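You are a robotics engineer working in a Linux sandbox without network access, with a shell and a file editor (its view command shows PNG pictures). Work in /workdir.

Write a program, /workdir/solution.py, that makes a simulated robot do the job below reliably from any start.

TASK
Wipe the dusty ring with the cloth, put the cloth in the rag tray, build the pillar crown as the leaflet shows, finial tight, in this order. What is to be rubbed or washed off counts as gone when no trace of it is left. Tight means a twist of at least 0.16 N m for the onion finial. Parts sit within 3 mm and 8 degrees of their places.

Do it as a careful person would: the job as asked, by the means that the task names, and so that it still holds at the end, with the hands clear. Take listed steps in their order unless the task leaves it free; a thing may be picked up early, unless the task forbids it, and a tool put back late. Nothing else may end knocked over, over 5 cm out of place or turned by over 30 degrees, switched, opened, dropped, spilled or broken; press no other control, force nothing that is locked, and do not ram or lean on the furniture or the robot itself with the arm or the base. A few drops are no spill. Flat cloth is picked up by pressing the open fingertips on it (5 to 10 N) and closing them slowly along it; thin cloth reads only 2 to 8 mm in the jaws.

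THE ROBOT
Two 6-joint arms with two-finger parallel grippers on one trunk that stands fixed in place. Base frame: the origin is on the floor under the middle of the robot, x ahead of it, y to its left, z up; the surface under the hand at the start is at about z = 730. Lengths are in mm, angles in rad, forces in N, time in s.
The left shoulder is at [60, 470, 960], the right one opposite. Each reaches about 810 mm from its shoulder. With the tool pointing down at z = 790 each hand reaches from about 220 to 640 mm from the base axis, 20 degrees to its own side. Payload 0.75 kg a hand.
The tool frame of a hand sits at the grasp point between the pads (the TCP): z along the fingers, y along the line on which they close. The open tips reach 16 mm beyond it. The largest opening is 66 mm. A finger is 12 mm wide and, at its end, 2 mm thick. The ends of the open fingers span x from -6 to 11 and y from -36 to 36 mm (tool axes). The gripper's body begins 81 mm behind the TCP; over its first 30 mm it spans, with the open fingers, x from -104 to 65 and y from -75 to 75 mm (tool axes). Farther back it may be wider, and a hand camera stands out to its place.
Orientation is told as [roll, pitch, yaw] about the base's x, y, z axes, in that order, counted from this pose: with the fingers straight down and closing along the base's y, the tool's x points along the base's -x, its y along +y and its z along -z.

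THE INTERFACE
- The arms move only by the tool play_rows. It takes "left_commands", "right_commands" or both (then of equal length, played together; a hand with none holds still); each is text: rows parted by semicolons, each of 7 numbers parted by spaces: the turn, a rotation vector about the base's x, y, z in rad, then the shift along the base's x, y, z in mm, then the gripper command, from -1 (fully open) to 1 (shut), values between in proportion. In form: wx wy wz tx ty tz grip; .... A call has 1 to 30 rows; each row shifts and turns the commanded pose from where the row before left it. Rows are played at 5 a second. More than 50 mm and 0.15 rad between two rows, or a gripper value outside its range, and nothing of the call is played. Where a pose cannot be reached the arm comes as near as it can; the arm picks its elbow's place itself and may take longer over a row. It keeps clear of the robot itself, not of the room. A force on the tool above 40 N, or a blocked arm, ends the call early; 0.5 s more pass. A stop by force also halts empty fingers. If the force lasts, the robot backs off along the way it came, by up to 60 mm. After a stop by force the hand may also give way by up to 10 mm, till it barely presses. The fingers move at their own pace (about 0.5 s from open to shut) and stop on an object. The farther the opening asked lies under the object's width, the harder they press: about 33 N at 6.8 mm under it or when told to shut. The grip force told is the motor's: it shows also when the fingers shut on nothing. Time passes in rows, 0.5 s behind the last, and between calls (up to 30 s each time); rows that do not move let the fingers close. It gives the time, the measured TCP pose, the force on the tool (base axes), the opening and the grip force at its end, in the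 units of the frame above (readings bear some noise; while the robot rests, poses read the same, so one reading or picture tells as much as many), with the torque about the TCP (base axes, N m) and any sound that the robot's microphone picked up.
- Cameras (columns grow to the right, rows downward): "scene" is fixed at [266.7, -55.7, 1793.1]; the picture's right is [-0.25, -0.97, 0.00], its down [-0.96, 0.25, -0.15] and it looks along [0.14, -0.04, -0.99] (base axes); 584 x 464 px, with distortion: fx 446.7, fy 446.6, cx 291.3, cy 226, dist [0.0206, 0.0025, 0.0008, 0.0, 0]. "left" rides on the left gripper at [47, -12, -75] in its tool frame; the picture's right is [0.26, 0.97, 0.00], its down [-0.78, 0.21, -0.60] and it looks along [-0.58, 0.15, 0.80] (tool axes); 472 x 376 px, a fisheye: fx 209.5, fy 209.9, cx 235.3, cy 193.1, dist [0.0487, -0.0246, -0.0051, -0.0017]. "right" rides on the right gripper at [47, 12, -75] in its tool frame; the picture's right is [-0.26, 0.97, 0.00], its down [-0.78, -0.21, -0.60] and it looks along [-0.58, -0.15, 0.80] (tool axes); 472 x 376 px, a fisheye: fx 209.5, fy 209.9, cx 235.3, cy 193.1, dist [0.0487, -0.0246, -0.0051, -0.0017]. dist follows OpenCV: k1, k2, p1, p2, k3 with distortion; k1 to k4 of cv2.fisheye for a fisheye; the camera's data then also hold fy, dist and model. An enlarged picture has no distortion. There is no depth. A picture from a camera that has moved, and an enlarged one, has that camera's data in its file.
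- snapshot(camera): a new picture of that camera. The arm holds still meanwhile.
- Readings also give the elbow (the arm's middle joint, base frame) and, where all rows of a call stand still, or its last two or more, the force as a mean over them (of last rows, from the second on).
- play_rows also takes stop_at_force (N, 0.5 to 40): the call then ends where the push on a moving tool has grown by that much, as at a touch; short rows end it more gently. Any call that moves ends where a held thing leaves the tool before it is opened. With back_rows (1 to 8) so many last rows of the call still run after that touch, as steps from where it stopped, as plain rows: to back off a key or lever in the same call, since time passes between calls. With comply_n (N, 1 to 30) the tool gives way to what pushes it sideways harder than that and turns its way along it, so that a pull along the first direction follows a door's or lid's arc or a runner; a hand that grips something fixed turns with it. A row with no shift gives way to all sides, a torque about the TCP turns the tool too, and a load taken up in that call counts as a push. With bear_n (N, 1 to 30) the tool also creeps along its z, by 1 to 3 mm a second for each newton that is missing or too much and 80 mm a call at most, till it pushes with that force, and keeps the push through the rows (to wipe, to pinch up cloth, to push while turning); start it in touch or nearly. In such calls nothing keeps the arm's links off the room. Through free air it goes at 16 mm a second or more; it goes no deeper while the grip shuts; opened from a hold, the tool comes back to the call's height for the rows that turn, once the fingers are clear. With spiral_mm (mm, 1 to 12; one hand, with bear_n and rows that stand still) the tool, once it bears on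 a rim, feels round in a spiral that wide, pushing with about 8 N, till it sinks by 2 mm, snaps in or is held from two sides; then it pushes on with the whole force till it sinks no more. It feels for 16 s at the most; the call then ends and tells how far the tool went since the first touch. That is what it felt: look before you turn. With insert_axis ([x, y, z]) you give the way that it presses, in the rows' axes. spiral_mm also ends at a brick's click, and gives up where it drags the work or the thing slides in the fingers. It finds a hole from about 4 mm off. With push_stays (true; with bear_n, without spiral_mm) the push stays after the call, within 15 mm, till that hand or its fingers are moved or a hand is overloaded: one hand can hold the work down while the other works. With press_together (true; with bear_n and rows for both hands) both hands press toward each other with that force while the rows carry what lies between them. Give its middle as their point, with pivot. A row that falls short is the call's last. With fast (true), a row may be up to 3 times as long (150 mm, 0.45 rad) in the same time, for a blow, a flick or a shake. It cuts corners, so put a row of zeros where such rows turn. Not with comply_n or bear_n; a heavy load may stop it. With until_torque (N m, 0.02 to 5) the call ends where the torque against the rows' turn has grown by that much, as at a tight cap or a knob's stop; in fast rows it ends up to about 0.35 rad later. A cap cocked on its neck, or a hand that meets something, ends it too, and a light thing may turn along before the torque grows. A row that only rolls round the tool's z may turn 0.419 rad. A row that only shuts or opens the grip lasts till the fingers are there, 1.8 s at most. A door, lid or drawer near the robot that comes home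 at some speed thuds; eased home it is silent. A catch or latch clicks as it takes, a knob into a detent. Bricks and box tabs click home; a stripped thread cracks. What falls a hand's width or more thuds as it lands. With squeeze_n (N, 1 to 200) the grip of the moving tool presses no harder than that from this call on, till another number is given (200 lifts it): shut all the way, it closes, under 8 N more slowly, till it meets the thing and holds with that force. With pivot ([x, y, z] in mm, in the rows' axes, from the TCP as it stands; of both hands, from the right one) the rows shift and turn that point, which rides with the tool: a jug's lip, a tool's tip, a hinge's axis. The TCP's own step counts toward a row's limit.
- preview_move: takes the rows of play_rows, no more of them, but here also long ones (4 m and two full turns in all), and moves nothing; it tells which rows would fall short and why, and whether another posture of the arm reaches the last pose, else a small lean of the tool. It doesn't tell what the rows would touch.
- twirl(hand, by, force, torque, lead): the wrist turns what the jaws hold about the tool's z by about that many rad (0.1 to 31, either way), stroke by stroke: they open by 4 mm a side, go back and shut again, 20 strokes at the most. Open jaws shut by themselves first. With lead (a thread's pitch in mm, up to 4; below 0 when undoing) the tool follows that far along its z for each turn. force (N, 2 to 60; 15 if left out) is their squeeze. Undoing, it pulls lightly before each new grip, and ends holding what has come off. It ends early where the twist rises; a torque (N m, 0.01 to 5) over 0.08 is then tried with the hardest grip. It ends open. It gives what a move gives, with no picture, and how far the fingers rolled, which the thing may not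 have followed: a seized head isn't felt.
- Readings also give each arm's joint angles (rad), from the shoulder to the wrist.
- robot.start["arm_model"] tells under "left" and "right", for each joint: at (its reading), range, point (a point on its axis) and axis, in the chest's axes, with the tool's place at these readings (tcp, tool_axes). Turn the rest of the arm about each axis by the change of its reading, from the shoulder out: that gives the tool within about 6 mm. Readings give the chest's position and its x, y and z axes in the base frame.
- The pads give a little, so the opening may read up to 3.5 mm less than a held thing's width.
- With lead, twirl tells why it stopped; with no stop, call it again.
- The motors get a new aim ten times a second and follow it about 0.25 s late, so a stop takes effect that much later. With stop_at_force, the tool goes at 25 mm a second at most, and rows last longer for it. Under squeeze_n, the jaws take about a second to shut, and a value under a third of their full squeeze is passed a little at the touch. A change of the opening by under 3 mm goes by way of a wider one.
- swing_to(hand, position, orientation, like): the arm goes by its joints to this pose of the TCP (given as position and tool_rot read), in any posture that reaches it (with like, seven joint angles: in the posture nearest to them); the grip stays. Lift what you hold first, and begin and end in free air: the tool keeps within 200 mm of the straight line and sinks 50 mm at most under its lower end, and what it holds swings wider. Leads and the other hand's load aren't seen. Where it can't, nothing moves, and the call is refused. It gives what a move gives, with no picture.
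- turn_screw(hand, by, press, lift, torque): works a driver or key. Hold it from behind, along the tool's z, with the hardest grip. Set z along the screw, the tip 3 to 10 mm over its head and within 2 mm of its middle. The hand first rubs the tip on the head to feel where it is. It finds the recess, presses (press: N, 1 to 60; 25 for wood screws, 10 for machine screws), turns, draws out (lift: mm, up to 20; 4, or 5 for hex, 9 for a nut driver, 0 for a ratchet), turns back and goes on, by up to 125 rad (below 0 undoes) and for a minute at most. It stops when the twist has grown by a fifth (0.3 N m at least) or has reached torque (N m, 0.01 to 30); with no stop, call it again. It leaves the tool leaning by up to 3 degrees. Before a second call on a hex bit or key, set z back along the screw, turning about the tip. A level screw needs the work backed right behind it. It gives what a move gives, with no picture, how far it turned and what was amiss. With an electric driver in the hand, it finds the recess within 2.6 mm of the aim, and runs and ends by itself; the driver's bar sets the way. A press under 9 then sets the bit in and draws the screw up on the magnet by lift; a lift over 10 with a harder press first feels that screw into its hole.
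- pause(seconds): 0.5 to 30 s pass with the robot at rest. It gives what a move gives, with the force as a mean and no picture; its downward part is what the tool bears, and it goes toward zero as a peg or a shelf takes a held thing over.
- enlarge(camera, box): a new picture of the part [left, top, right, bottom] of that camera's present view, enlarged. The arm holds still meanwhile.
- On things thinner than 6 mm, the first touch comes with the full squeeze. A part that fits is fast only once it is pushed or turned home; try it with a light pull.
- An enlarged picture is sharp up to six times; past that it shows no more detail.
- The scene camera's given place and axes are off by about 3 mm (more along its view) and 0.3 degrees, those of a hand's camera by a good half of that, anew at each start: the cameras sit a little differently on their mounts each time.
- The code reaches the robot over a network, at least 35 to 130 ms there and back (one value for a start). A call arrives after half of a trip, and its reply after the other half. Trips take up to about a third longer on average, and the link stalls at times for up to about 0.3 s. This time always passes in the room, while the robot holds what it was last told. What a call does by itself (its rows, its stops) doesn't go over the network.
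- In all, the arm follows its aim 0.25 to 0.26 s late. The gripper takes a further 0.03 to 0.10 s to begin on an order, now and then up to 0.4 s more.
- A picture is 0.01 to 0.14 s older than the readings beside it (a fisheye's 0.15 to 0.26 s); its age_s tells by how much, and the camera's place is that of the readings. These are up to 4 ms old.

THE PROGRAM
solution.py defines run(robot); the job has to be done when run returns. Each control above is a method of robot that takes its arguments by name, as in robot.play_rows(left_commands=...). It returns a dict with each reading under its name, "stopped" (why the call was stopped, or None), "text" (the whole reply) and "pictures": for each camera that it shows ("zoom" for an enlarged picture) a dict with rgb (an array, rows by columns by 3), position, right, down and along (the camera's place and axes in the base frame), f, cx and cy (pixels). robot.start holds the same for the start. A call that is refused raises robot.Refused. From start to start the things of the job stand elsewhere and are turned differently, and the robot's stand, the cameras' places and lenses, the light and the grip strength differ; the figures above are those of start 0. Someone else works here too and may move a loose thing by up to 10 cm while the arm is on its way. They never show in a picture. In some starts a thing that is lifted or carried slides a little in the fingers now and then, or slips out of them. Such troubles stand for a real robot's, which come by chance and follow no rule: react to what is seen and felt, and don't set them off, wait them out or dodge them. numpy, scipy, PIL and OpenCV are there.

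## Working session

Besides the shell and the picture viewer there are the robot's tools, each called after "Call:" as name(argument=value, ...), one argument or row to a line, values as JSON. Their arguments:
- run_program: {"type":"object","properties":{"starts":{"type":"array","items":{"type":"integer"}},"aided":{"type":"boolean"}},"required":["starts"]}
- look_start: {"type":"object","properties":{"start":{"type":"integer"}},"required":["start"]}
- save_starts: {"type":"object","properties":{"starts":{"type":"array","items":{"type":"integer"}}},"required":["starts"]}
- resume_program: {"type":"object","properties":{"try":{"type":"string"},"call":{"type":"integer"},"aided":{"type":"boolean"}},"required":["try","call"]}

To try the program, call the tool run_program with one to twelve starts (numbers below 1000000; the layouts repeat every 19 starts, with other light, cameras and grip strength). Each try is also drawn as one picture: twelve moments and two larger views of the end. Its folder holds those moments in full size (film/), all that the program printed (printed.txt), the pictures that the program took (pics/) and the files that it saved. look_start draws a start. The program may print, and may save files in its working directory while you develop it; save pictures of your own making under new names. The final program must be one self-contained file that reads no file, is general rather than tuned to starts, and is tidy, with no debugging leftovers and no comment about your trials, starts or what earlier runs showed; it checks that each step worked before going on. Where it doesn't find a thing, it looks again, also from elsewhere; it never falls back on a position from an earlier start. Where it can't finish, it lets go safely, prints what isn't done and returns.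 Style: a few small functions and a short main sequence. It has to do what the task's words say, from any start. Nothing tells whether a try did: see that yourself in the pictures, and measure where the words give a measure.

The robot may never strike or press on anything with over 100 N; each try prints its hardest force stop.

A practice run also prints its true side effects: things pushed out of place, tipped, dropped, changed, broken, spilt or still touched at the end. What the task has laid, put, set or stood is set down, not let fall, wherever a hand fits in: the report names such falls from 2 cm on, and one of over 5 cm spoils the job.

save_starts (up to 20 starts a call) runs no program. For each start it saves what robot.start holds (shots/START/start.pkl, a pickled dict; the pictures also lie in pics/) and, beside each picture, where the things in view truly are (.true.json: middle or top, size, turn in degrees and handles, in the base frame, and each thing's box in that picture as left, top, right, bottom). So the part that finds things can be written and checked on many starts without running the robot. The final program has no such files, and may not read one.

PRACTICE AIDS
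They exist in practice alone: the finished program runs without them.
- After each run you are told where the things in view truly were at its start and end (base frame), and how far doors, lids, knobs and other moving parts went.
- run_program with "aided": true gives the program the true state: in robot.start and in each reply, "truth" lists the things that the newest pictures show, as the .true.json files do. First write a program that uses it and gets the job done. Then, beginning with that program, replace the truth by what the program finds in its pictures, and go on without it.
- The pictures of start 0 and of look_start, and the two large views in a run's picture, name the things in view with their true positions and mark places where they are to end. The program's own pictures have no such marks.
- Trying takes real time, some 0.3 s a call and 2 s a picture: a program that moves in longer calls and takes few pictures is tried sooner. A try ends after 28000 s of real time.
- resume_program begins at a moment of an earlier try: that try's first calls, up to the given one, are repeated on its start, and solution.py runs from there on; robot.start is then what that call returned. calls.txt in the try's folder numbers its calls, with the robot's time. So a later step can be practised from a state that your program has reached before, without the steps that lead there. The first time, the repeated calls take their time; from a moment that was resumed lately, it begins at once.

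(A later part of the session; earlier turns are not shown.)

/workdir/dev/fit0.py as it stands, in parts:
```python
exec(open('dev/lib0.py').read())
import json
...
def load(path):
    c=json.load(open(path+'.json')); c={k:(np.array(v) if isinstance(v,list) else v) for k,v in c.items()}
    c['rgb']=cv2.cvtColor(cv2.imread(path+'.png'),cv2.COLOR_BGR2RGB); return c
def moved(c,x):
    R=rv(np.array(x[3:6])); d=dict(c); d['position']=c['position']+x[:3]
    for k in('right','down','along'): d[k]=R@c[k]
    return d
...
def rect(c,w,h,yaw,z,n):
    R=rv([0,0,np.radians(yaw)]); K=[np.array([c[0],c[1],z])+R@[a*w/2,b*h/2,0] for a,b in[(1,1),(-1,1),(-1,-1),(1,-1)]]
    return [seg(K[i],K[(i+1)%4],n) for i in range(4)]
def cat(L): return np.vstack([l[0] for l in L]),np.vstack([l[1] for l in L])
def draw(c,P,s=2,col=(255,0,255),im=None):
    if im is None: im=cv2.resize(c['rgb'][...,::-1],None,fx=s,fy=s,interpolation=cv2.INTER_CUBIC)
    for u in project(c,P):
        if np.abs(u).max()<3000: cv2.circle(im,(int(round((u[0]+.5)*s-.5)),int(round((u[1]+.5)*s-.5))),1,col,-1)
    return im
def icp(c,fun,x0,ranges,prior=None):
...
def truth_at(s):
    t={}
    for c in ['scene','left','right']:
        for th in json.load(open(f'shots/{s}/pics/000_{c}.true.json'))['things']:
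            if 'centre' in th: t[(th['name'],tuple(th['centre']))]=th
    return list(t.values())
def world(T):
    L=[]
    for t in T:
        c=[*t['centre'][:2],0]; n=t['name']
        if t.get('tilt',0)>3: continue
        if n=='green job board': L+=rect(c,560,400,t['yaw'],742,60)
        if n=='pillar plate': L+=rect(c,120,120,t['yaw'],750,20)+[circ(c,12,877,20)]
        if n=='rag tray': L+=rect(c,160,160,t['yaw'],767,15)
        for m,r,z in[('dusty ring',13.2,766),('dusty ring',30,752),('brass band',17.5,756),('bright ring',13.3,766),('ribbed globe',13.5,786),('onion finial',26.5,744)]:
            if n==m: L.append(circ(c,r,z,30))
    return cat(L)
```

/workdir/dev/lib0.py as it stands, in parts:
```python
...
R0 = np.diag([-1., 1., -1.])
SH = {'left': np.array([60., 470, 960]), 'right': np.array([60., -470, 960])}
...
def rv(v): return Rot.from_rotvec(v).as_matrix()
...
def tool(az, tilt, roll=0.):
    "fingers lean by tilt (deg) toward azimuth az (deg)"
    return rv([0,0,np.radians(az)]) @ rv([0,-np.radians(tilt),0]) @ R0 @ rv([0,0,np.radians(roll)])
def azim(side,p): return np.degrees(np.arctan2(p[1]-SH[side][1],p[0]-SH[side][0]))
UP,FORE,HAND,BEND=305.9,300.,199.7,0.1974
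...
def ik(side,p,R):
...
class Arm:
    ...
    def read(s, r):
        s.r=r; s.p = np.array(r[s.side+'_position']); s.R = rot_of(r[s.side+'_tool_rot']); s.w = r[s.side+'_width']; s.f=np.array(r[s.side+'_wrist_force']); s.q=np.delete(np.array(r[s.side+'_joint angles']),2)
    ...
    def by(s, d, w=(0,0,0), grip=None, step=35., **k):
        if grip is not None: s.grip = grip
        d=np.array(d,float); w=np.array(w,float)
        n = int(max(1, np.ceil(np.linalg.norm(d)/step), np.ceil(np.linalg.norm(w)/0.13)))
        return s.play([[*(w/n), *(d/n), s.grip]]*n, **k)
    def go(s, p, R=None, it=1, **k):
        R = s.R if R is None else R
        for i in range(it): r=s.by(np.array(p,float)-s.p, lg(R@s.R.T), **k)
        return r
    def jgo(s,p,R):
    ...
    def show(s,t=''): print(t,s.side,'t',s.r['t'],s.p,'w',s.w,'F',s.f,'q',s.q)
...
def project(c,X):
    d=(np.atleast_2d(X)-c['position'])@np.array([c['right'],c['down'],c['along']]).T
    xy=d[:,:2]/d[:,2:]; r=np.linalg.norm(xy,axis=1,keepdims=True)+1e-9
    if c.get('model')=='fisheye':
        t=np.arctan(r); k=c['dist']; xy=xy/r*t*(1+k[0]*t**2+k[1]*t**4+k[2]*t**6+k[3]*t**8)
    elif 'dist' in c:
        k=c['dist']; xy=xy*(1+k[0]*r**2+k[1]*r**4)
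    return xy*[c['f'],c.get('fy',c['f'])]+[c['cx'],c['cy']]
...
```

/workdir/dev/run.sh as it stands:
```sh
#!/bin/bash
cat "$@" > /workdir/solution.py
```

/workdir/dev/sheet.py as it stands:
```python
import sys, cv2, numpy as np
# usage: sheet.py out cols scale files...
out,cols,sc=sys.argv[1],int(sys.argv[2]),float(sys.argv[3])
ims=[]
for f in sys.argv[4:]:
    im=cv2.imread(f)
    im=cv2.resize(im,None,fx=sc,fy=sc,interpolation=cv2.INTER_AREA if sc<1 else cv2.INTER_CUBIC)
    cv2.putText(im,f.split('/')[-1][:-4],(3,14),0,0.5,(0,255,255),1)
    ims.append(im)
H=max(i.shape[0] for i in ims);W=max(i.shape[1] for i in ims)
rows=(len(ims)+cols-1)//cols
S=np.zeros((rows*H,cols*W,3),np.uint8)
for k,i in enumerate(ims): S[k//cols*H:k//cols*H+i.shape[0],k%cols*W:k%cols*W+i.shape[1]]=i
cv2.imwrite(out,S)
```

View /tmp/a.png

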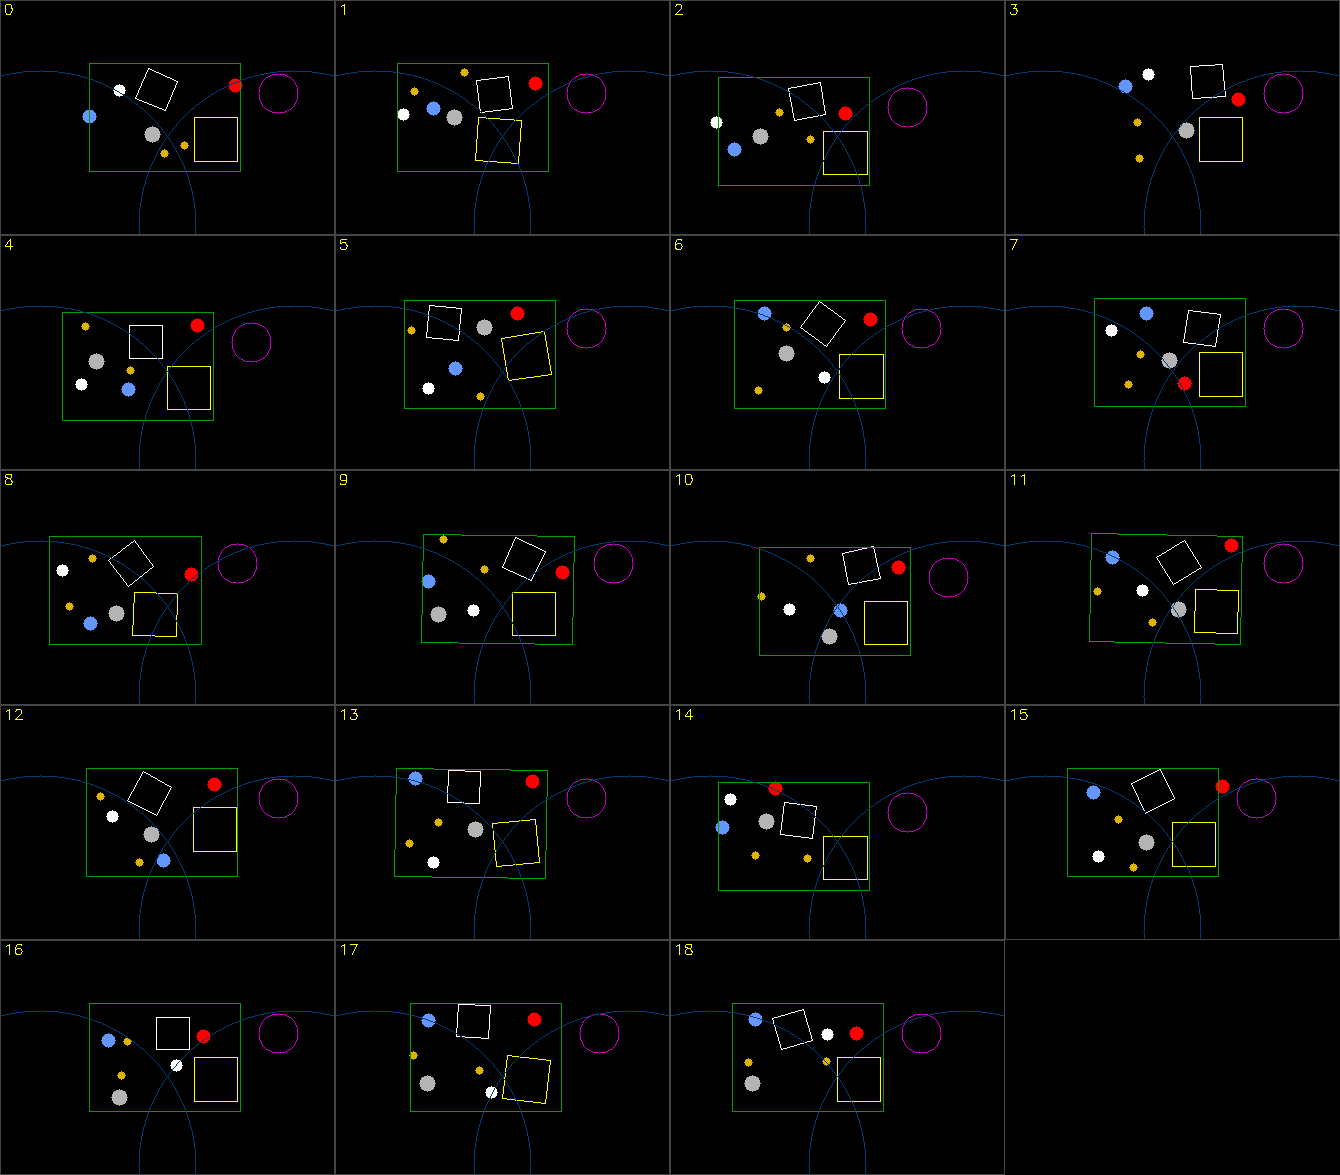

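View /workdir/runs/015_start0/film.png

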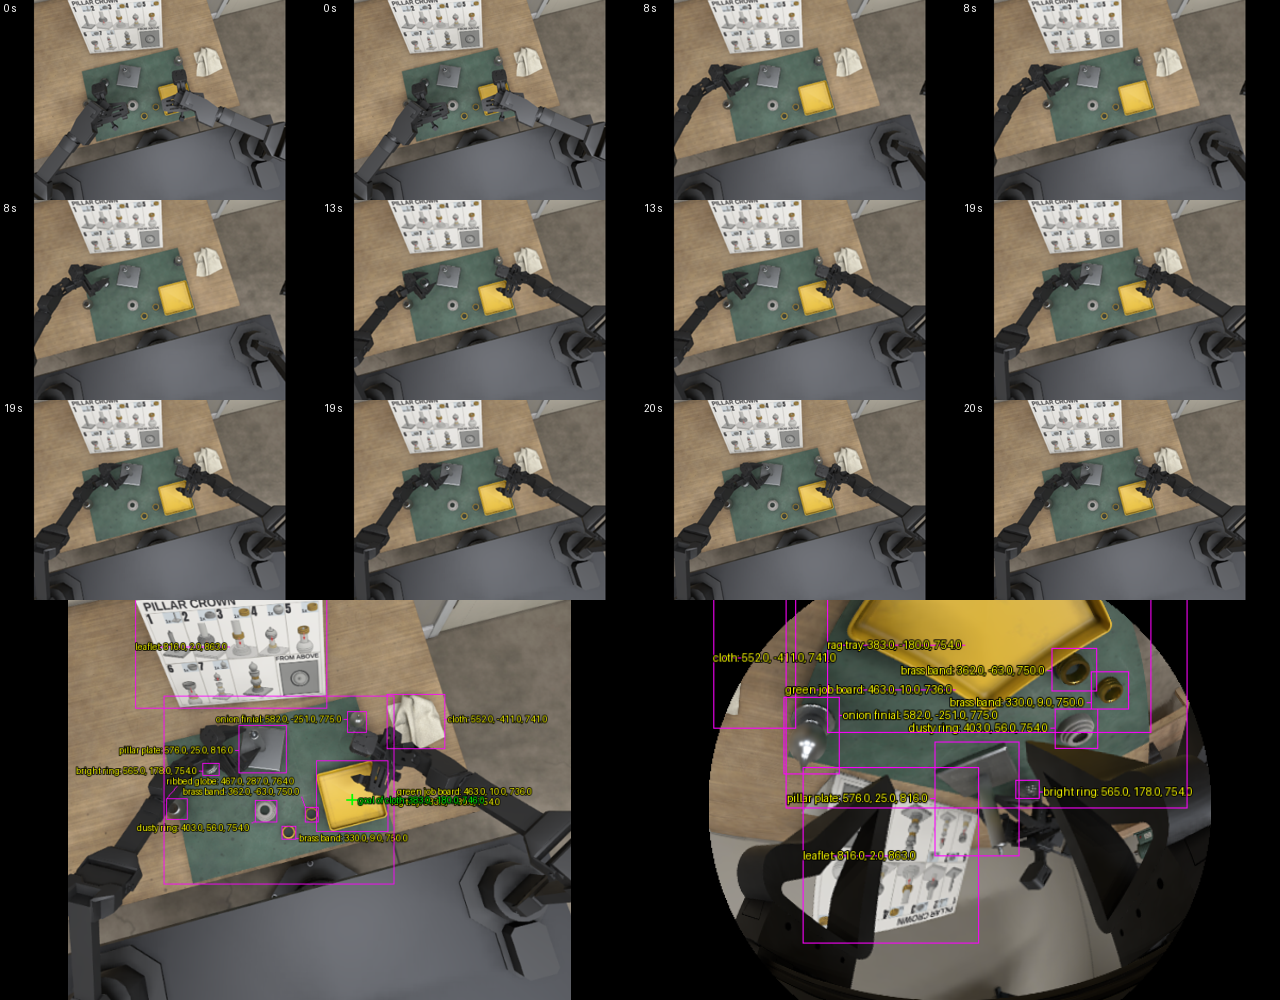

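```bash
cd /workdir; cat > dev/e7.py <<'E'
def rpy(R): return list(Rot.from_matrix(R@R0).as_euler('xyz'))
def poses(side,n):
    g=np.random.default_rng(3); m=1 if side=='left' else -1; out=[]
    while len(out)<n:
        p=np.array([g.uniform(300,580),m*g.uniform(-30,330),g.uniform(940,1010)])
        R=tool(azim(side,p)+g.uniform(-80,80),g.uniform(0,85),g.uniform(-180,180)); q=ik(side,p,R)
        if q is None or not .35<q[4]<1.9 or abs(q[3])>2 or abs(q[5])>2.8: continue
        if np.linalg.norm(p-R[:,2]*HAND-SH[side])>575: continue
        c=p+R@[47,0,-75]; d=R@[-.58,.15*m,.8]
        if d[2]>-.55: continue
        h=c+d*(742-c[2])/d[2]
        if abs(h[0]-440)>150 or abs(h[1]-60)>220: continue
        out.append((p,R,q))
    out.sort(key=lambda o:o[2][5]); return out
def run(robot):
    L=Arm(robot,'left'); A=Arm(robot,'right'); rec=[]
    A.jgo([253,-700,1020],tool(-50,0))
    for a,park in((L,([306,642,1020],tool(35,0))),(A,([253,-700,1020],tool(-50,0)))):
        for p,R,q in poses(a.side,13):
            t=a.r['t']
            try: r=robot.swing_to(hand=a.side,position=list(p),orientation=rpy(R),like=list(np.insert(q,2,0)))
            except robot.Refused as e: print('REF',e); continue
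            a.read(r); print('%.1f'%(r['t']-t),a.p-p,a.q-q)
            c=robot.snapshot(camera=a.side)['pictures'][a.side]; rec.append((a.side,a.q,a.p,a.R,c,q))
        a.jgo(*park)
    rec.append(robot.snapshot(camera='scene')['pictures']['scene'])
    pickle.dump(rec,open('rec.pkl','wb'))
    pl=np.array([PL[0],PL[1],0.]); az=azim('left',pl); R=tool(az,20,90)
    L.jgo(pl+[0,0,960],R); L.go(pl+[0,0,930],R,it=2); L.go(pl+[0,0,865],R,it=2); L.by([0,0,0],grip=1); L.by([0,0,0]); L.show()
    v=np.array([-np.sin(np.radians(az)),np.cos(np.radians(az)),0])
    L.by(v*80,step=5); L.show(); L.by([0,0,0],grip=-1); L.by([0,0,0]); L.by([0,0,90])
E
python3 - <<'E'
exec(open('/workdir/dev/fit0.py').read().replace('dev/lib0','/workdir/dev/lib0'))
import os; os.chdir('/workdir')
pl=[t for t in truth_at(4) if t['name']=='pillar plate'][0]['centre']; print(pl)
open('dev/e7.py','a').write('PL=%s\n'%pl)
exec(open('dev/e7.py').read())
for p,R,q in poses('left',13): print(p,q)
E
bash dev/run.sh dev/lib0.py dev/e7.py
```

```text
[503.0, 80.0, 816.0]
[443.26  91.12 970.41] [ 0.88  0.61  0.99 -0.27  1.46 -2.78]
[ 538.25   30.84 1007.51] [ 0.85  0.56  1.19 -0.61  0.64 -2.16]
[350.91 278.98 963.7 ] [ 0.52 -0.2   2.18  0.15  0.8  -1.88]
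[447.08 322.06 976.56] [ 0.32  0.18  1.62  0.11  1.3  -1.84]
[419.68 309.13 948.35] [ 0.45  0.16  1.75 -0.07  1.21 -1.46]
[516.75 111.72 941.37] [ 0.67  0.62  1.08 -0.03  1.14 -1.42]
[444.56  27.59 971.06] [ 1.1   0.66  1.09 -0.86  1.24 -1.4 ]
[ 353.28  150.55 1004.86] [ 0.84  0.25  1.42 -0.03  1.45  0.13]
[323.98  55.25 996.09] [ 1.02  0.37  1.27 -0.03  1.36  0.67]
[463.08   7.58 970.97] [0.74 0.45 1.59 1.32 0.38 1.07]
[416.55  58.59 955.57] [ 0.87  0.66  0.93 -0.03  1.49  2.04]
[518.89 103.51 974.5 ] [0.66 0.64 0.93 0.05 1.27 2.69]
[347.31 154.54 968.32] [ 0.95  0.02  1.94 -0.38  0.79  2.7 ]
```

Call:
run_program(
  starts=[4,23,42],
  aided=true,
)

```text
start 4: the program ran to its end; ended at 80 s after 67 calls; force stops 0; side effects: none; picture: runs/016_start4/film.png
truly, at the start (base frame, mm): cloth middle [502.0, -311.0, 741.0]; dusty ring middle [431.0, 264.0, 754.0], turned -17.0 degrees; rag tray top [333.0, -80.0, 746.0], turned -90.0 degrees; pillar plate middle [503.0, 80.0, 816.0], turned -90.0 degrees; brass band middle [400.0, 136.0, 750.0], turned 57.0 degrees; ribbed globe middle [327.0, 145.0, 764.0], turned -154.0 degrees; brass band middle [561.0, 302.0, 750.0], turned 165.0 degrees; bright ring middle [347.0, 318.0, 754.0], turned -165.0 degrees; onion finial middle [563.0, -113.0, 775.0], turned -12.0 degrees; rag tray middle [333.0, -80.0, 754.0], turned -90.0 degrees; green job board middle [413.0, 110.0, 736.0], turned -90.0 degrees
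truly, at the end (base frame, mm): cloth middle [502.0, -311.0, 741.0]; dusty ring middle [431.0, 264.0, 754.0], turned -17.0 degrees; rag tray top [333.0, -80.0, 746.0], turned -90.0 degrees; pillar plate middle [531.0, 124.0, 816.0], turned -61.0 degrees; brass band middle [400.0, 136.0, 750.0], turned 57.0 degrees; ribbed globe middle [327.0, 145.0, 764.0], turned -154.0 degrees; brass band middle [561.0, 302.0, 750.0], turned 165.0 degrees; bright ring middle [347.0, 318.0, 754.0], turned -165.0 degrees; onion finial middle [563.0, -113.0, 775.0], turned -12.0 degrees; leaflet middle [766.0, 132.0, 863.0], turned -92.0 degrees; green job board middle [413.0, 110.0, 736.0], turned -90.0 degrees; rag tray middle [333.0, -80.0, 754.0], turned -90.0 degrees
8.2 [-1.76  2.68 -7.61] [-0.    0.    0.02  0.   -0.    0.01]
1.8 [ -0.45  -1.44 -34.81] [ 0.    0.05 -0.    0.01  0.01 -0.01]
1.9 [ 1.69 -0.88 -9.4 ] [ 0.    0.03 -0.01 -0.   -0.   -0.01]
1.5 [-3.68  0.24 -5.06] [ 0.    0.    0.02 -0.   -0.01 -0.  ]
1.1 [ 0.02  0.67 -9.45] [-0.    0.03 -0.    0.    0.01 -0.  ]
1.6 [-2.95  4.68 -8.57] [-0.    0.01  0.01 -0.    0.01 -0.01]
1.7 [-0.26 -0.19 -4.56] [-0.    0.01  0.    0.01 -0.   -0.  ]
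2.0 [  2.02  -2.75 -18.66] [ 0.    0.05 -0.01 -0.   -0.   -0.01]
1.2 [-1.28  4.45 -6.69] [-0.    0.01  0.01  0.    0.01 -0.01]
2.3 [-1.78 -1.58 -2.17] [ 0.    0.   -0.   -0.    0.   -0.01]
2.4 [-1.05  1.81 -7.97] [-0.    0.01  0.01  0.   -0.   -0.  ]
1.3 [ -3.19   1.49 -20.3 ] [ 0.    0.03  0.01 -0.01  0.01 -0.01]
1.9 [  0.89   0.96 -14.62] [-0.    0.04 -0.01 -0.    0.01  0.  ]
29.9 [-4.17 -2.83 -6.79] [-0.    0.    0.01  0.    0.    0.01]
1.3 [  0.49  -1.36 -14.47] [-0.01  0.04 -0.    0.    0.   -0.01]
2.2 [-0.38 -4.92 -9.77] [-0.    0.01  0.01  0.01  0.   -0.  ]
2.7 [ -2.12  -0.85 -21.71] [ 0.    0.04  0.01 -0.01 -0.01 -0.  ]
1.6 [ 0.7   0.47 -7.31] [-0.01  0.03 -0.01  0.01  0.01 -0.01]
1.7 [ 0.52 -3.55 -6.89] [-0.    0.01  0.01 -0.01 -0.   -0.01]
1.4 [  1.22   0.75 -18.85] [ 0.    0.04 -0.01 -0.01  0.   -0.  ]
1.1 [  2.25   0.5  -13.13] [-0.    0.04 -0.01  0.01  0.01 -0.  ]
1.1 [-1.08 -3.05 -6.16] [-0.01  0.    0.02  0.01 -0.   -0.01]
2.0 [-3.86 -2.61 -9.96] [ 0.    0.01  0.01 -0.01  0.01 -0.01]
1.9 [ -0.88   1.43 -16.5 ] [ 0.    0.04 -0.01 -0.02  0.   -0.  ]
1.4 [ -3.58  -3.15 -16.15] [-0.    0.02  0.02  0.01  0.01 -0.01]
2.1 [ -0.75  -2.66 -10.91] [-0.    0.01  0.02  0.01 -0.   -0.  ]
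 left t 72.5 [501.9  80.6 861.5] w 31.9 F [-0.3  0.   5.2] q [ 0.72  0.7   1.21 -0.01  0.89 -1.56]
  NOTE ['stopped in row 16 (left hand): the held thing left the tool; the commanded pose is now the measured one']
  STOP stopped in row 16 (left hand): the held thing left the tool; the commanded pose is now the measured one
 left t 76.9 [554.  142.  862.3] w 0.0 F [-5.8  3.9 -1.5] q [ 0.57  0.71  1.19  0.07  0.9  -1.75]

start 23: the program ran to its end; ended at 81 s after 67 calls; force stops 0; side effects: none; picture: runs/016_start23/film.png
truly, at the start (base frame, mm): cloth middle [502.0, -311.0, 741.0]; dusty ring middle [431.0, 264.0, 754.0], turned -17.0 degrees; rag tray top [333.0, -80.0, 746.0], turned -90.0 degrees; pillar plate middle [503.0, 80.0, 816.0], turned -90.0 degrees; brass band middle [400.0, 136.0, 750.0], turned 57.0 degrees; ribbed globe middle [327.0, 145.0, 764.0], turned -154.0 degrees; brass band middle [561.0, 302.0, 750.0], turned 165.0 degrees; bright ring middle [347.0, 318.0, 754.0], turned -165.0 degrees; onion finial middle [563.0, -113.0, 775.0], turned -12.0 degrees; rag tray middle [333.0, -80.0, 754.0], turned -90.0 degrees; green job board middle [413.0, 110.0, 736.0], turned -90.0 degrees
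truly, at the end (base frame, mm): cloth middle [502.0, -311.0, 741.0]; dusty ring middle [431.0, 264.0, 754.0], turned -17.0 degrees; rag tray top [333.0, -80.0, 746.0], turned -90.0 degrees; pillar plate middle [542.0, 120.0, 816.0], turned -62.0 degrees; brass band middle [400.0, 136.0, 750.0], turned 57.0 degrees; ribbed globe middle [327.0, 145.0, 764.0], turned -154.0 degrees; brass band middle [561.0, 302.0, 750.0], turned 165.0 degrees; bright ring middle [347.0, 318.0, 754.0], turned -165.0 degrees; onion finial middle [563.0, -113.0, 775.0], turned -12.0 degrees; leaflet middle [766.0, 133.0, 863.0], turned -92.0 degrees; green job board middle [413.0, 110.0, 736.0], turned -90.0 degrees; rag tray middle [333.0, -80.0, 754.0], turned -90.0 degrees
8.6 [-1.56  2.58 -6.51] [-0.    0.    0.01  0.   -0.    0.  ]
1.8 [ -0.25  -1.24 -34.61] [ 0.    0.05 -0.    0.01  0.01 -0.01]
1.9 [ 1.59 -1.18 -9.1 ] [ 0.01  0.03 -0.01 -0.01 -0.    0.  ]
1.5 [-3.38 -0.06 -5.16] [ 0.    0.    0.01 -0.   -0.01 -0.01]
1.1 [ -0.38   0.77 -10.45] [-0.    0.03 -0.    0.01  0.01 -0.01]
1.6 [-3.15  4.68 -8.37] [-0.    0.    0.02 -0.    0.01  0.  ]
1.7 [-0.46  0.11 -5.46] [-0.    0.01  0.    0.01 -0.    0.  ]
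2.0 [  1.42  -3.15 -18.16] [ 0.    0.05 -0.   -0.01 -0.   -0.  ]
1.2 [-2.08  4.65 -6.29] [-0.    0.    0.02  0.    0.01 -0.01]
2.4 [-1.58 -1.18 -2.27] [ 0.    0.   -0.    0.    0.01 -0.01]
2.4 [-0.75  2.11 -7.87] [-0.    0.01  0.02  0.01 -0.01 -0.01]
1.3 [ -3.09   1.49 -19.  ] [ 0.    0.03  0.01  0.    0.01 -0.01]
1.9 [  0.69   0.56 -15.22] [-0.    0.04 -0.01  0.01  0.   -0.  ]
30.5 [-3.67 -2.93 -7.29] [-0.    0.01  0.01  0.    0.    0.  ]
1.3 [  0.89  -1.06 -14.77] [-0.    0.04 -0.01 -0.    0.01 -0.  ]
2.2 [-0.48 -3.62 -8.57] [-0.    0.01  0.01 -0.    0.    0.01]
2.7 [ -2.52  -1.75 -23.81] [ 0.    0.04  0.01 -0.01 -0.   -0.  ]
1.5 [ 0.2   0.37 -7.01] [-0.    0.03 -0.01  0.01  0.01 -0.01]
1.8 [ 0.12 -3.15 -6.79] [-0.    0.01  0.01 -0.01  0.   -0.01]
1.4 [  0.92   0.65 -18.75] [ 0.    0.04 -0.   -0.01 -0.   -0.  ]
1.1 [  2.05   0.6  -13.43] [-0.    0.04 -0.01  0.01  0.01 -0.01]
1.1 [-1.38 -3.05 -6.06] [-0.    0.01  0.01  0.    0.   -0.01]
2.0 [-3.86 -2.61 -9.86] [ 0.    0.01  0.02 -0.01  0.   -0.01]
1.9 [ -1.08   2.03 -16.3 ] [ 0.    0.04 -0.01 -0.01  0.   -0.01]
1.4 [ -2.98  -2.95 -14.75] [-0.    0.02  0.02  0.    0.01 -0.01]
2.2 [ -0.75  -3.16 -10.51] [-0.    0.01  0.01  0.    0.   -0.  ]
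 left t 73.4 [502.6  81.2 859.9] w 32.5 F [ 8.1 -8.   8.2] q [ 0.72  0.7   1.22 -0.    0.87 -1.57]
 left t 77.7 [545.5 131.1 863.3] w 29.0 F [-22.3   8.    4.1] q [ 0.59  0.71  1.19  0.07  0.9  -1.76]

start 42: the program ran to its end; ended at 81 s after 67 calls; force stops 0; side effects: none; picture: runs/016_start42/film.png
truly, at the start (base frame, mm): cloth middle [502.0, -311.0, 741.0]; dusty ring middle [431.0, 264.0, 754.0], turned -17.0 degrees; rag tray top [333.0, -80.0, 746.0], turned -90.0 degrees; pillar plate middle [503.0, 80.0, 816.0], turned -90.0 degrees; brass band middle [400.0, 136.0, 750.0], turned 57.0 degrees; ribbed globe middle [327.0, 145.0, 764.0], turned -154.0 degrees; brass band middle [561.0, 302.0, 750.0], turned 165.0 degrees; bright ring middle [347.0, 318.0, 754.0], turned -165.0 degrees; onion finial middle [563.0, -113.0, 775.0], turned -12.0 degrees; rag tray middle [333.0, -80.0, 754.0], turned -90.0 degrees; green job board middle [413.0, 110.0, 736.0], turned -90.0 degrees
truly, at the end (base frame, mm): cloth middle [502.0, -311.0, 741.0]; dusty ring middle [431.0, 264.0, 754.0], turned -17.0 degrees; rag tray top [333.0, -80.0, 746.0], turned -90.0 degrees; pillar plate middle [543.0, 126.0, 816.0], turned -74.0 degrees; brass band middle [400.0, 136.0, 750.0], turned 57.0 degrees; ribbed globe middle [327.0, 145.0, 764.0], turned -154.0 degrees; brass band middle [561.0, 302.0, 750.0], turned 165.0 degrees; bright ring middle [347.0, 318.0, 754.0], turned -165.0 degrees; onion finial middle [563.0, -113.0, 775.0], turned -12.0 degrees; leaflet middle [766.0, 132.0, 863.0], turned -92.0 degrees; green job board middle [413.0, 110.0, 736.0], turned -90.0 degrees; rag tray middle [333.0, -80.0, 754.0], turned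 -90.0 degrees
8.4 [-2.36  2.98 -7.31] [-0.    0.    0.01  0.    0.    0.01]
1.8 [ -0.25  -1.64 -34.71] [ 0.    0.06 -0.01  0.    0.01 -0.01]
1.9 [ 1.39 -1.28 -9.5 ] [ 0.    0.03 -0.01 -0.   -0.   -0.01]
1.5 [-3.58  0.04 -5.16] [ 0.    0.    0.02  0.   -0.01 -0.  ]
1.1 [-0.28  0.67 -9.65] [-0.    0.03 -0.    0.01  0.01 -0.01]
1.6 [-3.05  4.78 -8.47] [-0.    0.    0.02 -0.01  0.   -0.  ]
1.8 [-0.06 -0.09 -5.76] [-0.    0.01  0.    0.01 -0.01  0.  ]
2.0 [  1.32  -2.55 -17.86] [ 0.    0.04 -0.   -0.01 -0.   -0.01]
1.3 [-1.68  4.75 -6.39] [-0.    0.    0.02  0.    0.01 -0.01]
2.3 [-2.08 -1.28 -2.47] [ 0.    0.   -0.   -0.02  0.    0.01]
2.4 [-1.35  2.11 -7.77] [-0.    0.    0.02  0.01 -0.01 -0.  ]
1.3 [ -3.39   1.69 -18.7 ] [ 0.    0.03  0.01 -0.    0.01 -0.01]
2.0 [  0.59   1.06 -15.02] [-0.    0.04 -0.01  0.01  0.01 -0.  ]
30.5 [-3.37 -3.23 -7.39] [-0.    0.01  0.01  0.    0.01  0.  ]
1.5 [  0.59  -1.56 -14.47] [-0.01  0.04 -0.    0.    0.   -0.01]
2.2 [ 0.02 -4.82 -9.77] [-0.    0.01  0.01  0.01  0.01 -0.01]
2.7 [ -2.52  -1.65 -22.91] [ 0.    0.04  0.01 -0.01 -0.   -0.  ]
1.6 [ 0.1   0.27 -6.71] [-0.    0.03 -0.01  0.01  0.01 -0.  ]
1.8 [ 0.62 -3.15 -6.79] [-0.    0.    0.02 -0.01 -0.01 -0.  ]
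1.4 [  2.02   1.05 -19.05] [ 0.    0.05 -0.01 -0.01  0.   -0.  ]
1.2 [  1.95   0.7  -13.03] [-0.    0.04 -0.01  0.    0.   -0.  ]
1.1 [-1.18 -2.65 -5.76] [-0.    0.    0.01  0.   -0.   -0.  ]
1.9 [-3.66 -2.21 -9.76] [ 0.    0.01  0.01 -0.01  0.   -0.01]
2.0 [ -0.98   1.43 -16.2 ] [ 0.    0.04 -0.   -0.01  0.   -0.  ]
1.4 [ -3.28  -3.35 -16.15] [-0.    0.02  0.01 -0.01  0.   -0.01]
2.3 [ -0.75  -2.86 -10.61] [-0.    0.01  0.02  0.   -0.   -0.01]
 left t 74.0 [501.6  79.7 861.7] w 32.1 F [-2.7  1.8  6.3] q [ 0.72  0.7   1.21  0.    0.88 -1.57]
 left t 77.8 [542.6 129.7 862.6] w 31.8 F [-22.5   7.    4.7] q [ 0.59  0.71  1.19  0.09  0.9  -1.73]
```

```bash
cd /workdir
ls runs/016_start4; cat > dev/cal1.py <<'E'
exec(open('dev/fit0.py').read())
import sys
T=truth_at(4)
B=[t for t in T if t['name']=='green job board'][0]
PB,TB=cat(rect(B['centre'],560,400,B['yaw'],742,50))
def green(c):
    f=c['rgb'].astype(np.float32); return (f[...,1]-f[...,0])/(f.sum(2)+40)
def icpg(c,fun,x0,ranges,prior):
    img=cv2.GaussianBlur(green(c),(0,0),1); x=np.array(x0,float); val=cv2.blur(c['rgb'].max(2),(5,5))
    for rg in ranges:
        cam,P,T=fun(x); u=project(cam,P); t=project(cam,P+T*.2)-u; t/=np.linalg.norm(t,axis=1,keepdims=True)+1e-9; n=np.c_[t[:,1],-t[:,0]]
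        s=np.arange(-rg,rg+.01,.5); S=u[:,None]+s[None,:,None]*n[:,None]
        V=map_coordinates(img,[S[...,1],S[...,0]],order=1,mode='nearest')
        G=np.where((V[:,6:]>0.01)&(V[:,:-6]<-.02),V[:,6:]-V[:,:-6],0); s=s[3:-3]
        k=G.argmax(1); g=G[np.arange(len(k)),k]
        ok=(g>0.04)&(k>0)&(k<len(s)-1)&(u>3).all(1)&(u<np.array(img.shape[1::-1])-4).all(1)&((P-cam['position'])@cam['along']>5)
        tgt=u+s[k,None]*n
        def res(y):
            cam,P,T=fun(y); r=((project(cam,P)-tgt)*n).sum(1)*ok
            return np.r_[r,(y-x0)*prior]
        o=least_squares(res,x,loss='soft_l1' if rg>20 else 'cauchy',f_scale=max(.4,rg/5),x_scale='jac'); x=o.x
    return x,ok.sum()
W=world(T)
for s in (4,23,42):
    rec=pickle.load(open(f'runs/016_start{s}/rec.pkl','rb')); out=[]
    for i,(side,q,p,R,c,qc) in enumerate(rec[:-1]):
        c={k:np.array(v) if isinstance(v,list) else v for k,v in c.items()}
        x,n=icpg(c,lambda x:(moved(c,x),PB,TB),np.zeros(6),[40,30,16,8,5],np.array([.15]*3+[25]*3))
        x,e,f=icp(c,lambda x:(moved(c,x),*W),x,[5,4,3,2.5])
        e_tcp=rv(x[3:])@(p-c['position'])+c['position']+x[:3]-p
        print(s,i,side[0],n,'%.2f %.2f'%(e,f),x[:3].round(0),np.degrees(x[3:]).round(1),e_tcp.round(0))
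        out.append((side,q,p,R,c,x,qc))
        if s==4: cv2.imwrite('/tmp/c%02d.png'%i,draw(moved(c,x),W[0],1))
    pickle.dump(out,open(f'/tmp/cal{s}.pkl','wb'))
E
python3 dev/cal1.py | head -52; python3 dev/sheet.py /tmp/a.png 4 0.7 /tmp/c0[0-9].png /tmp/c1[01].png
```

```text
calls.txt
film
film.png
pics
printed.txt
rec.pkl
solution.py
4 0 l 115 0.44 0.82 [-2. -6.  4.] [ 3.3 -1.7 -1.6] [ 2. -0.  4.]
4 1 l 24 0.43 0.48 [-4.  6.  8.] [-0.1 -2.1 -3.6] [-3.  5.  9.]
4 2 l 77 0.30 0.53 [-47.  86. -54.] [-15.1  -5.9   5.8] [-35.  72. -36.]
4 3 l 130 0.47 0.85 [ 1. -2.  2.] [ 2.7 -0.4 -3.2] [-1.  2. -1.]
4 4 l 124 0.40 0.85 [7. 1. 6.] [ 2.4  0.1 -3.3] [4. 4. 4.]
4 5 l 58 0.26 0.60 [4. 3. 3.] [ 3.  -0.4 -2.1] [ 2.  6. -0.]
4 6 l 102 0.32 0.68 [-3. -8.  5.] [ 3.3 -2.2 -1.2] [-0. -4.  5.]
4 7 l 118 0.27 0.80 [3. 1. 2.] [ 3.3 -1.9 -3.5] [4. 3. 2.]
4 8 l 100 0.31 0.81 [2. 6. 1.] [ 3.5 -1.9 -3.1] [4. 7. 2.]
4 9 l 71 0.45 0.55 [-10. -11.  -1.] [ 3.5 -2.4 -4.1] [-9. -8. -1.]
4 10 l 106 0.27 0.68 [-2. -2. -1.] [ 2.7 -1.5 -2.2] [1. 0. 2.]
4 11 l 101 0.46 0.79 [-6. -8. -1.] [ 4.  -1.  -3.7] [-3. -1.  0.]
4 12 l 91 0.27 0.67 [-0. -3.  1.] [ 3.  -1.6 -2.7] [4. 0. 3.]
4 13 r 134 0.26 0.87 [  3. -13.  -1.] [ 3.5  3.4 -1.2] [-1. -8.  3.]
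4 14 r 126 0.32 0.80 [ 9. -3.  1.] [ 2.6  4.2 -0.9] [4. 1. 3.]
4 15 r 83 0.41 0.77 [ 13. -19.  -1.] [ 0.2  2.2 -4.6] [ 15. -21.  -2.]
4 16 r 129 0.26 0.88 [ 5. -5.  3.] [ 3.2  2.6 -0. ] [ 2. -2.  6.]
4 17 r 158 0.32 0.92 [-0.  3. -1.] [ 1.4  4.6 -1.4] [-5.  4. -2.]
4 18 r 151 0.25 0.84 [  4. -12.   6.] [1.5 4.  0.5] [ -1. -10.   6.]
4 19 r 122 0.30 0.79 [4. 1. 8.] [3.4 1.7 1.5] [ 0.  6. 11.]
4 20 r 130 0.36 0.81 [10. -1.  6.] [ 4.   4.2 -0.3] [5. 4. 8.]
4 21 r 126 0.27 0.78 [ 3. -8.  7.] [3.2 4.2 0.1] [-3. -4.  6.]
4 22 r 118 0.28 0.86 [  9. -17.  10.] [4.  0.8 1.1] [  7. -11.  12.]
4 23 r 147 0.27 0.91 [ 12. -13.  10.] [ 3.3 -2.1 -2.3] [ 16. -10.  14.]
4 24 r 91 0.44 0.72 [ 12. -17.   2.] [ 3.9  0.  -1.8] [ 14. -13.   6.]
4 25 r 133 0.35 0.88 [ 12. -16.   4.] [ 3.1  2.6 -0.1] [  8. -12.   5.]
23 0 l 81 0.43 0.82 [-0. -4.  2.] [ 3.4 -1.4 -1.3] [2. 1. 3.]
23 1 l 21 0.31 0.44 [-2.  5.  7.] [-0.4 -1.6 -3.4] [-2.  3.  8.]
23 2 l 53 0.28 0.40 [ 5.  8. 65.] [-2.8  4.2 -8.7] [-10.   7.  69.]
23 3 l 81 0.38 0.49 [ 180.   28. -155.] [-7.7 36.7 -4.6] [ 140.   24. -124.]
23 4 l 81 0.44 0.55 [134.  -4.  16.] [ 1.9 23.7 -0.1] [103.  -1.  22.]
23 5 l 53 0.28 0.58 [4. 0. 1.] [ 3.  -0.4 -2.3] [ 3.  4. -2.]
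23 6 l 91 0.40 0.72 [-1. -8.  6.] [ 3.  -1.8 -1.3] [ 2. -4.  6.]
23 7 l 116 0.26 0.79 [3. 1. 0.] [ 3.  -1.9 -3. ] [5. 2. 1.]
23 8 l 100 0.30 0.80 [ 3.  3. -2.] [ 3.1 -2.1 -2.7] [ 5.  4. -0.]
23 9 l 64 0.44 0.55 [-12.  -9.  -4.] [ 3.  -2.9 -3.8] [-10.  -7.  -4.]
23 10 l 76 0.27 0.68 [-2. -3. -3.] [ 3.  -1.6 -2.2] [ 2. -0. -1.]
23 11 l 81 0.32 0.75 [-2. -7. -4.] [ 4.  -1.  -2.6] [ 0. -0. -2.]
23 12 l 84 0.26 0.66 [-1. -4. -2.] [ 3.4 -2.  -2.6] [ 3. -1.  1.]
23 13 r 139 0.25 0.85 [  1. -12.  -1.] [ 3.7  3.4 -0.7] [-3. -8.  3.]
23 14 r 140 0.29 0.81 [ 5. -5.  3.] [ 2.5  4.1 -0.8] [ 0. -1.  5.]
23 15 r 123 0.29 0.76 [ 15. -24.  -3.] [-0.1  2.5 -4.6] [ 16. -26.  -4.]
23 16 r 139 0.27 0.89 [ 1. -8.  3.] [ 3.6  2.7 -0.1] [-1. -4.  7.]
23 17 r 157 0.30 0.91 [-2. -0. -1.] [ 1.5  4.7 -1.6] [-7.  1. -2.]
23 18 r 143 0.25 0.84 [  2. -13.   4.] [1.9 3.8 0.6] [ -3. -11.   5.]
23 19 r 146 0.26 0.81 [ 1. -1.  8.] [3.7 2.1 0.8] [-2.  3. 12.]
23 20 r 133 0.26 0.80 [ 4. -2.  7.] [ 3.9  3.7 -0.3] [-0.  3.  9.]
23 21 r 126 0.28 0.77 [-0. -8.  7.] [3.2 4.  0.3] [-6. -3.  7.]
23 22 r 144 0.26 0.87 [ 11. -14.  12.] [4.  1.  0.8] [ 9. -8. 14.]
23 23 r 149 0.27 0.90 [ 13. -16.   9.] [ 3.2 -1.9 -2.5] [ 18. -13.  13.]
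23 24 r 107 0.44 0.70 [ 15. -20.   2.] [ 4.   0.5 -1.7] [ 17. -15.   7.]
23 25 r 155 0.43 0.91 [ 13. -15.   6.] [2.6 2.3 0.2] [ 10. -12.   7.]
```

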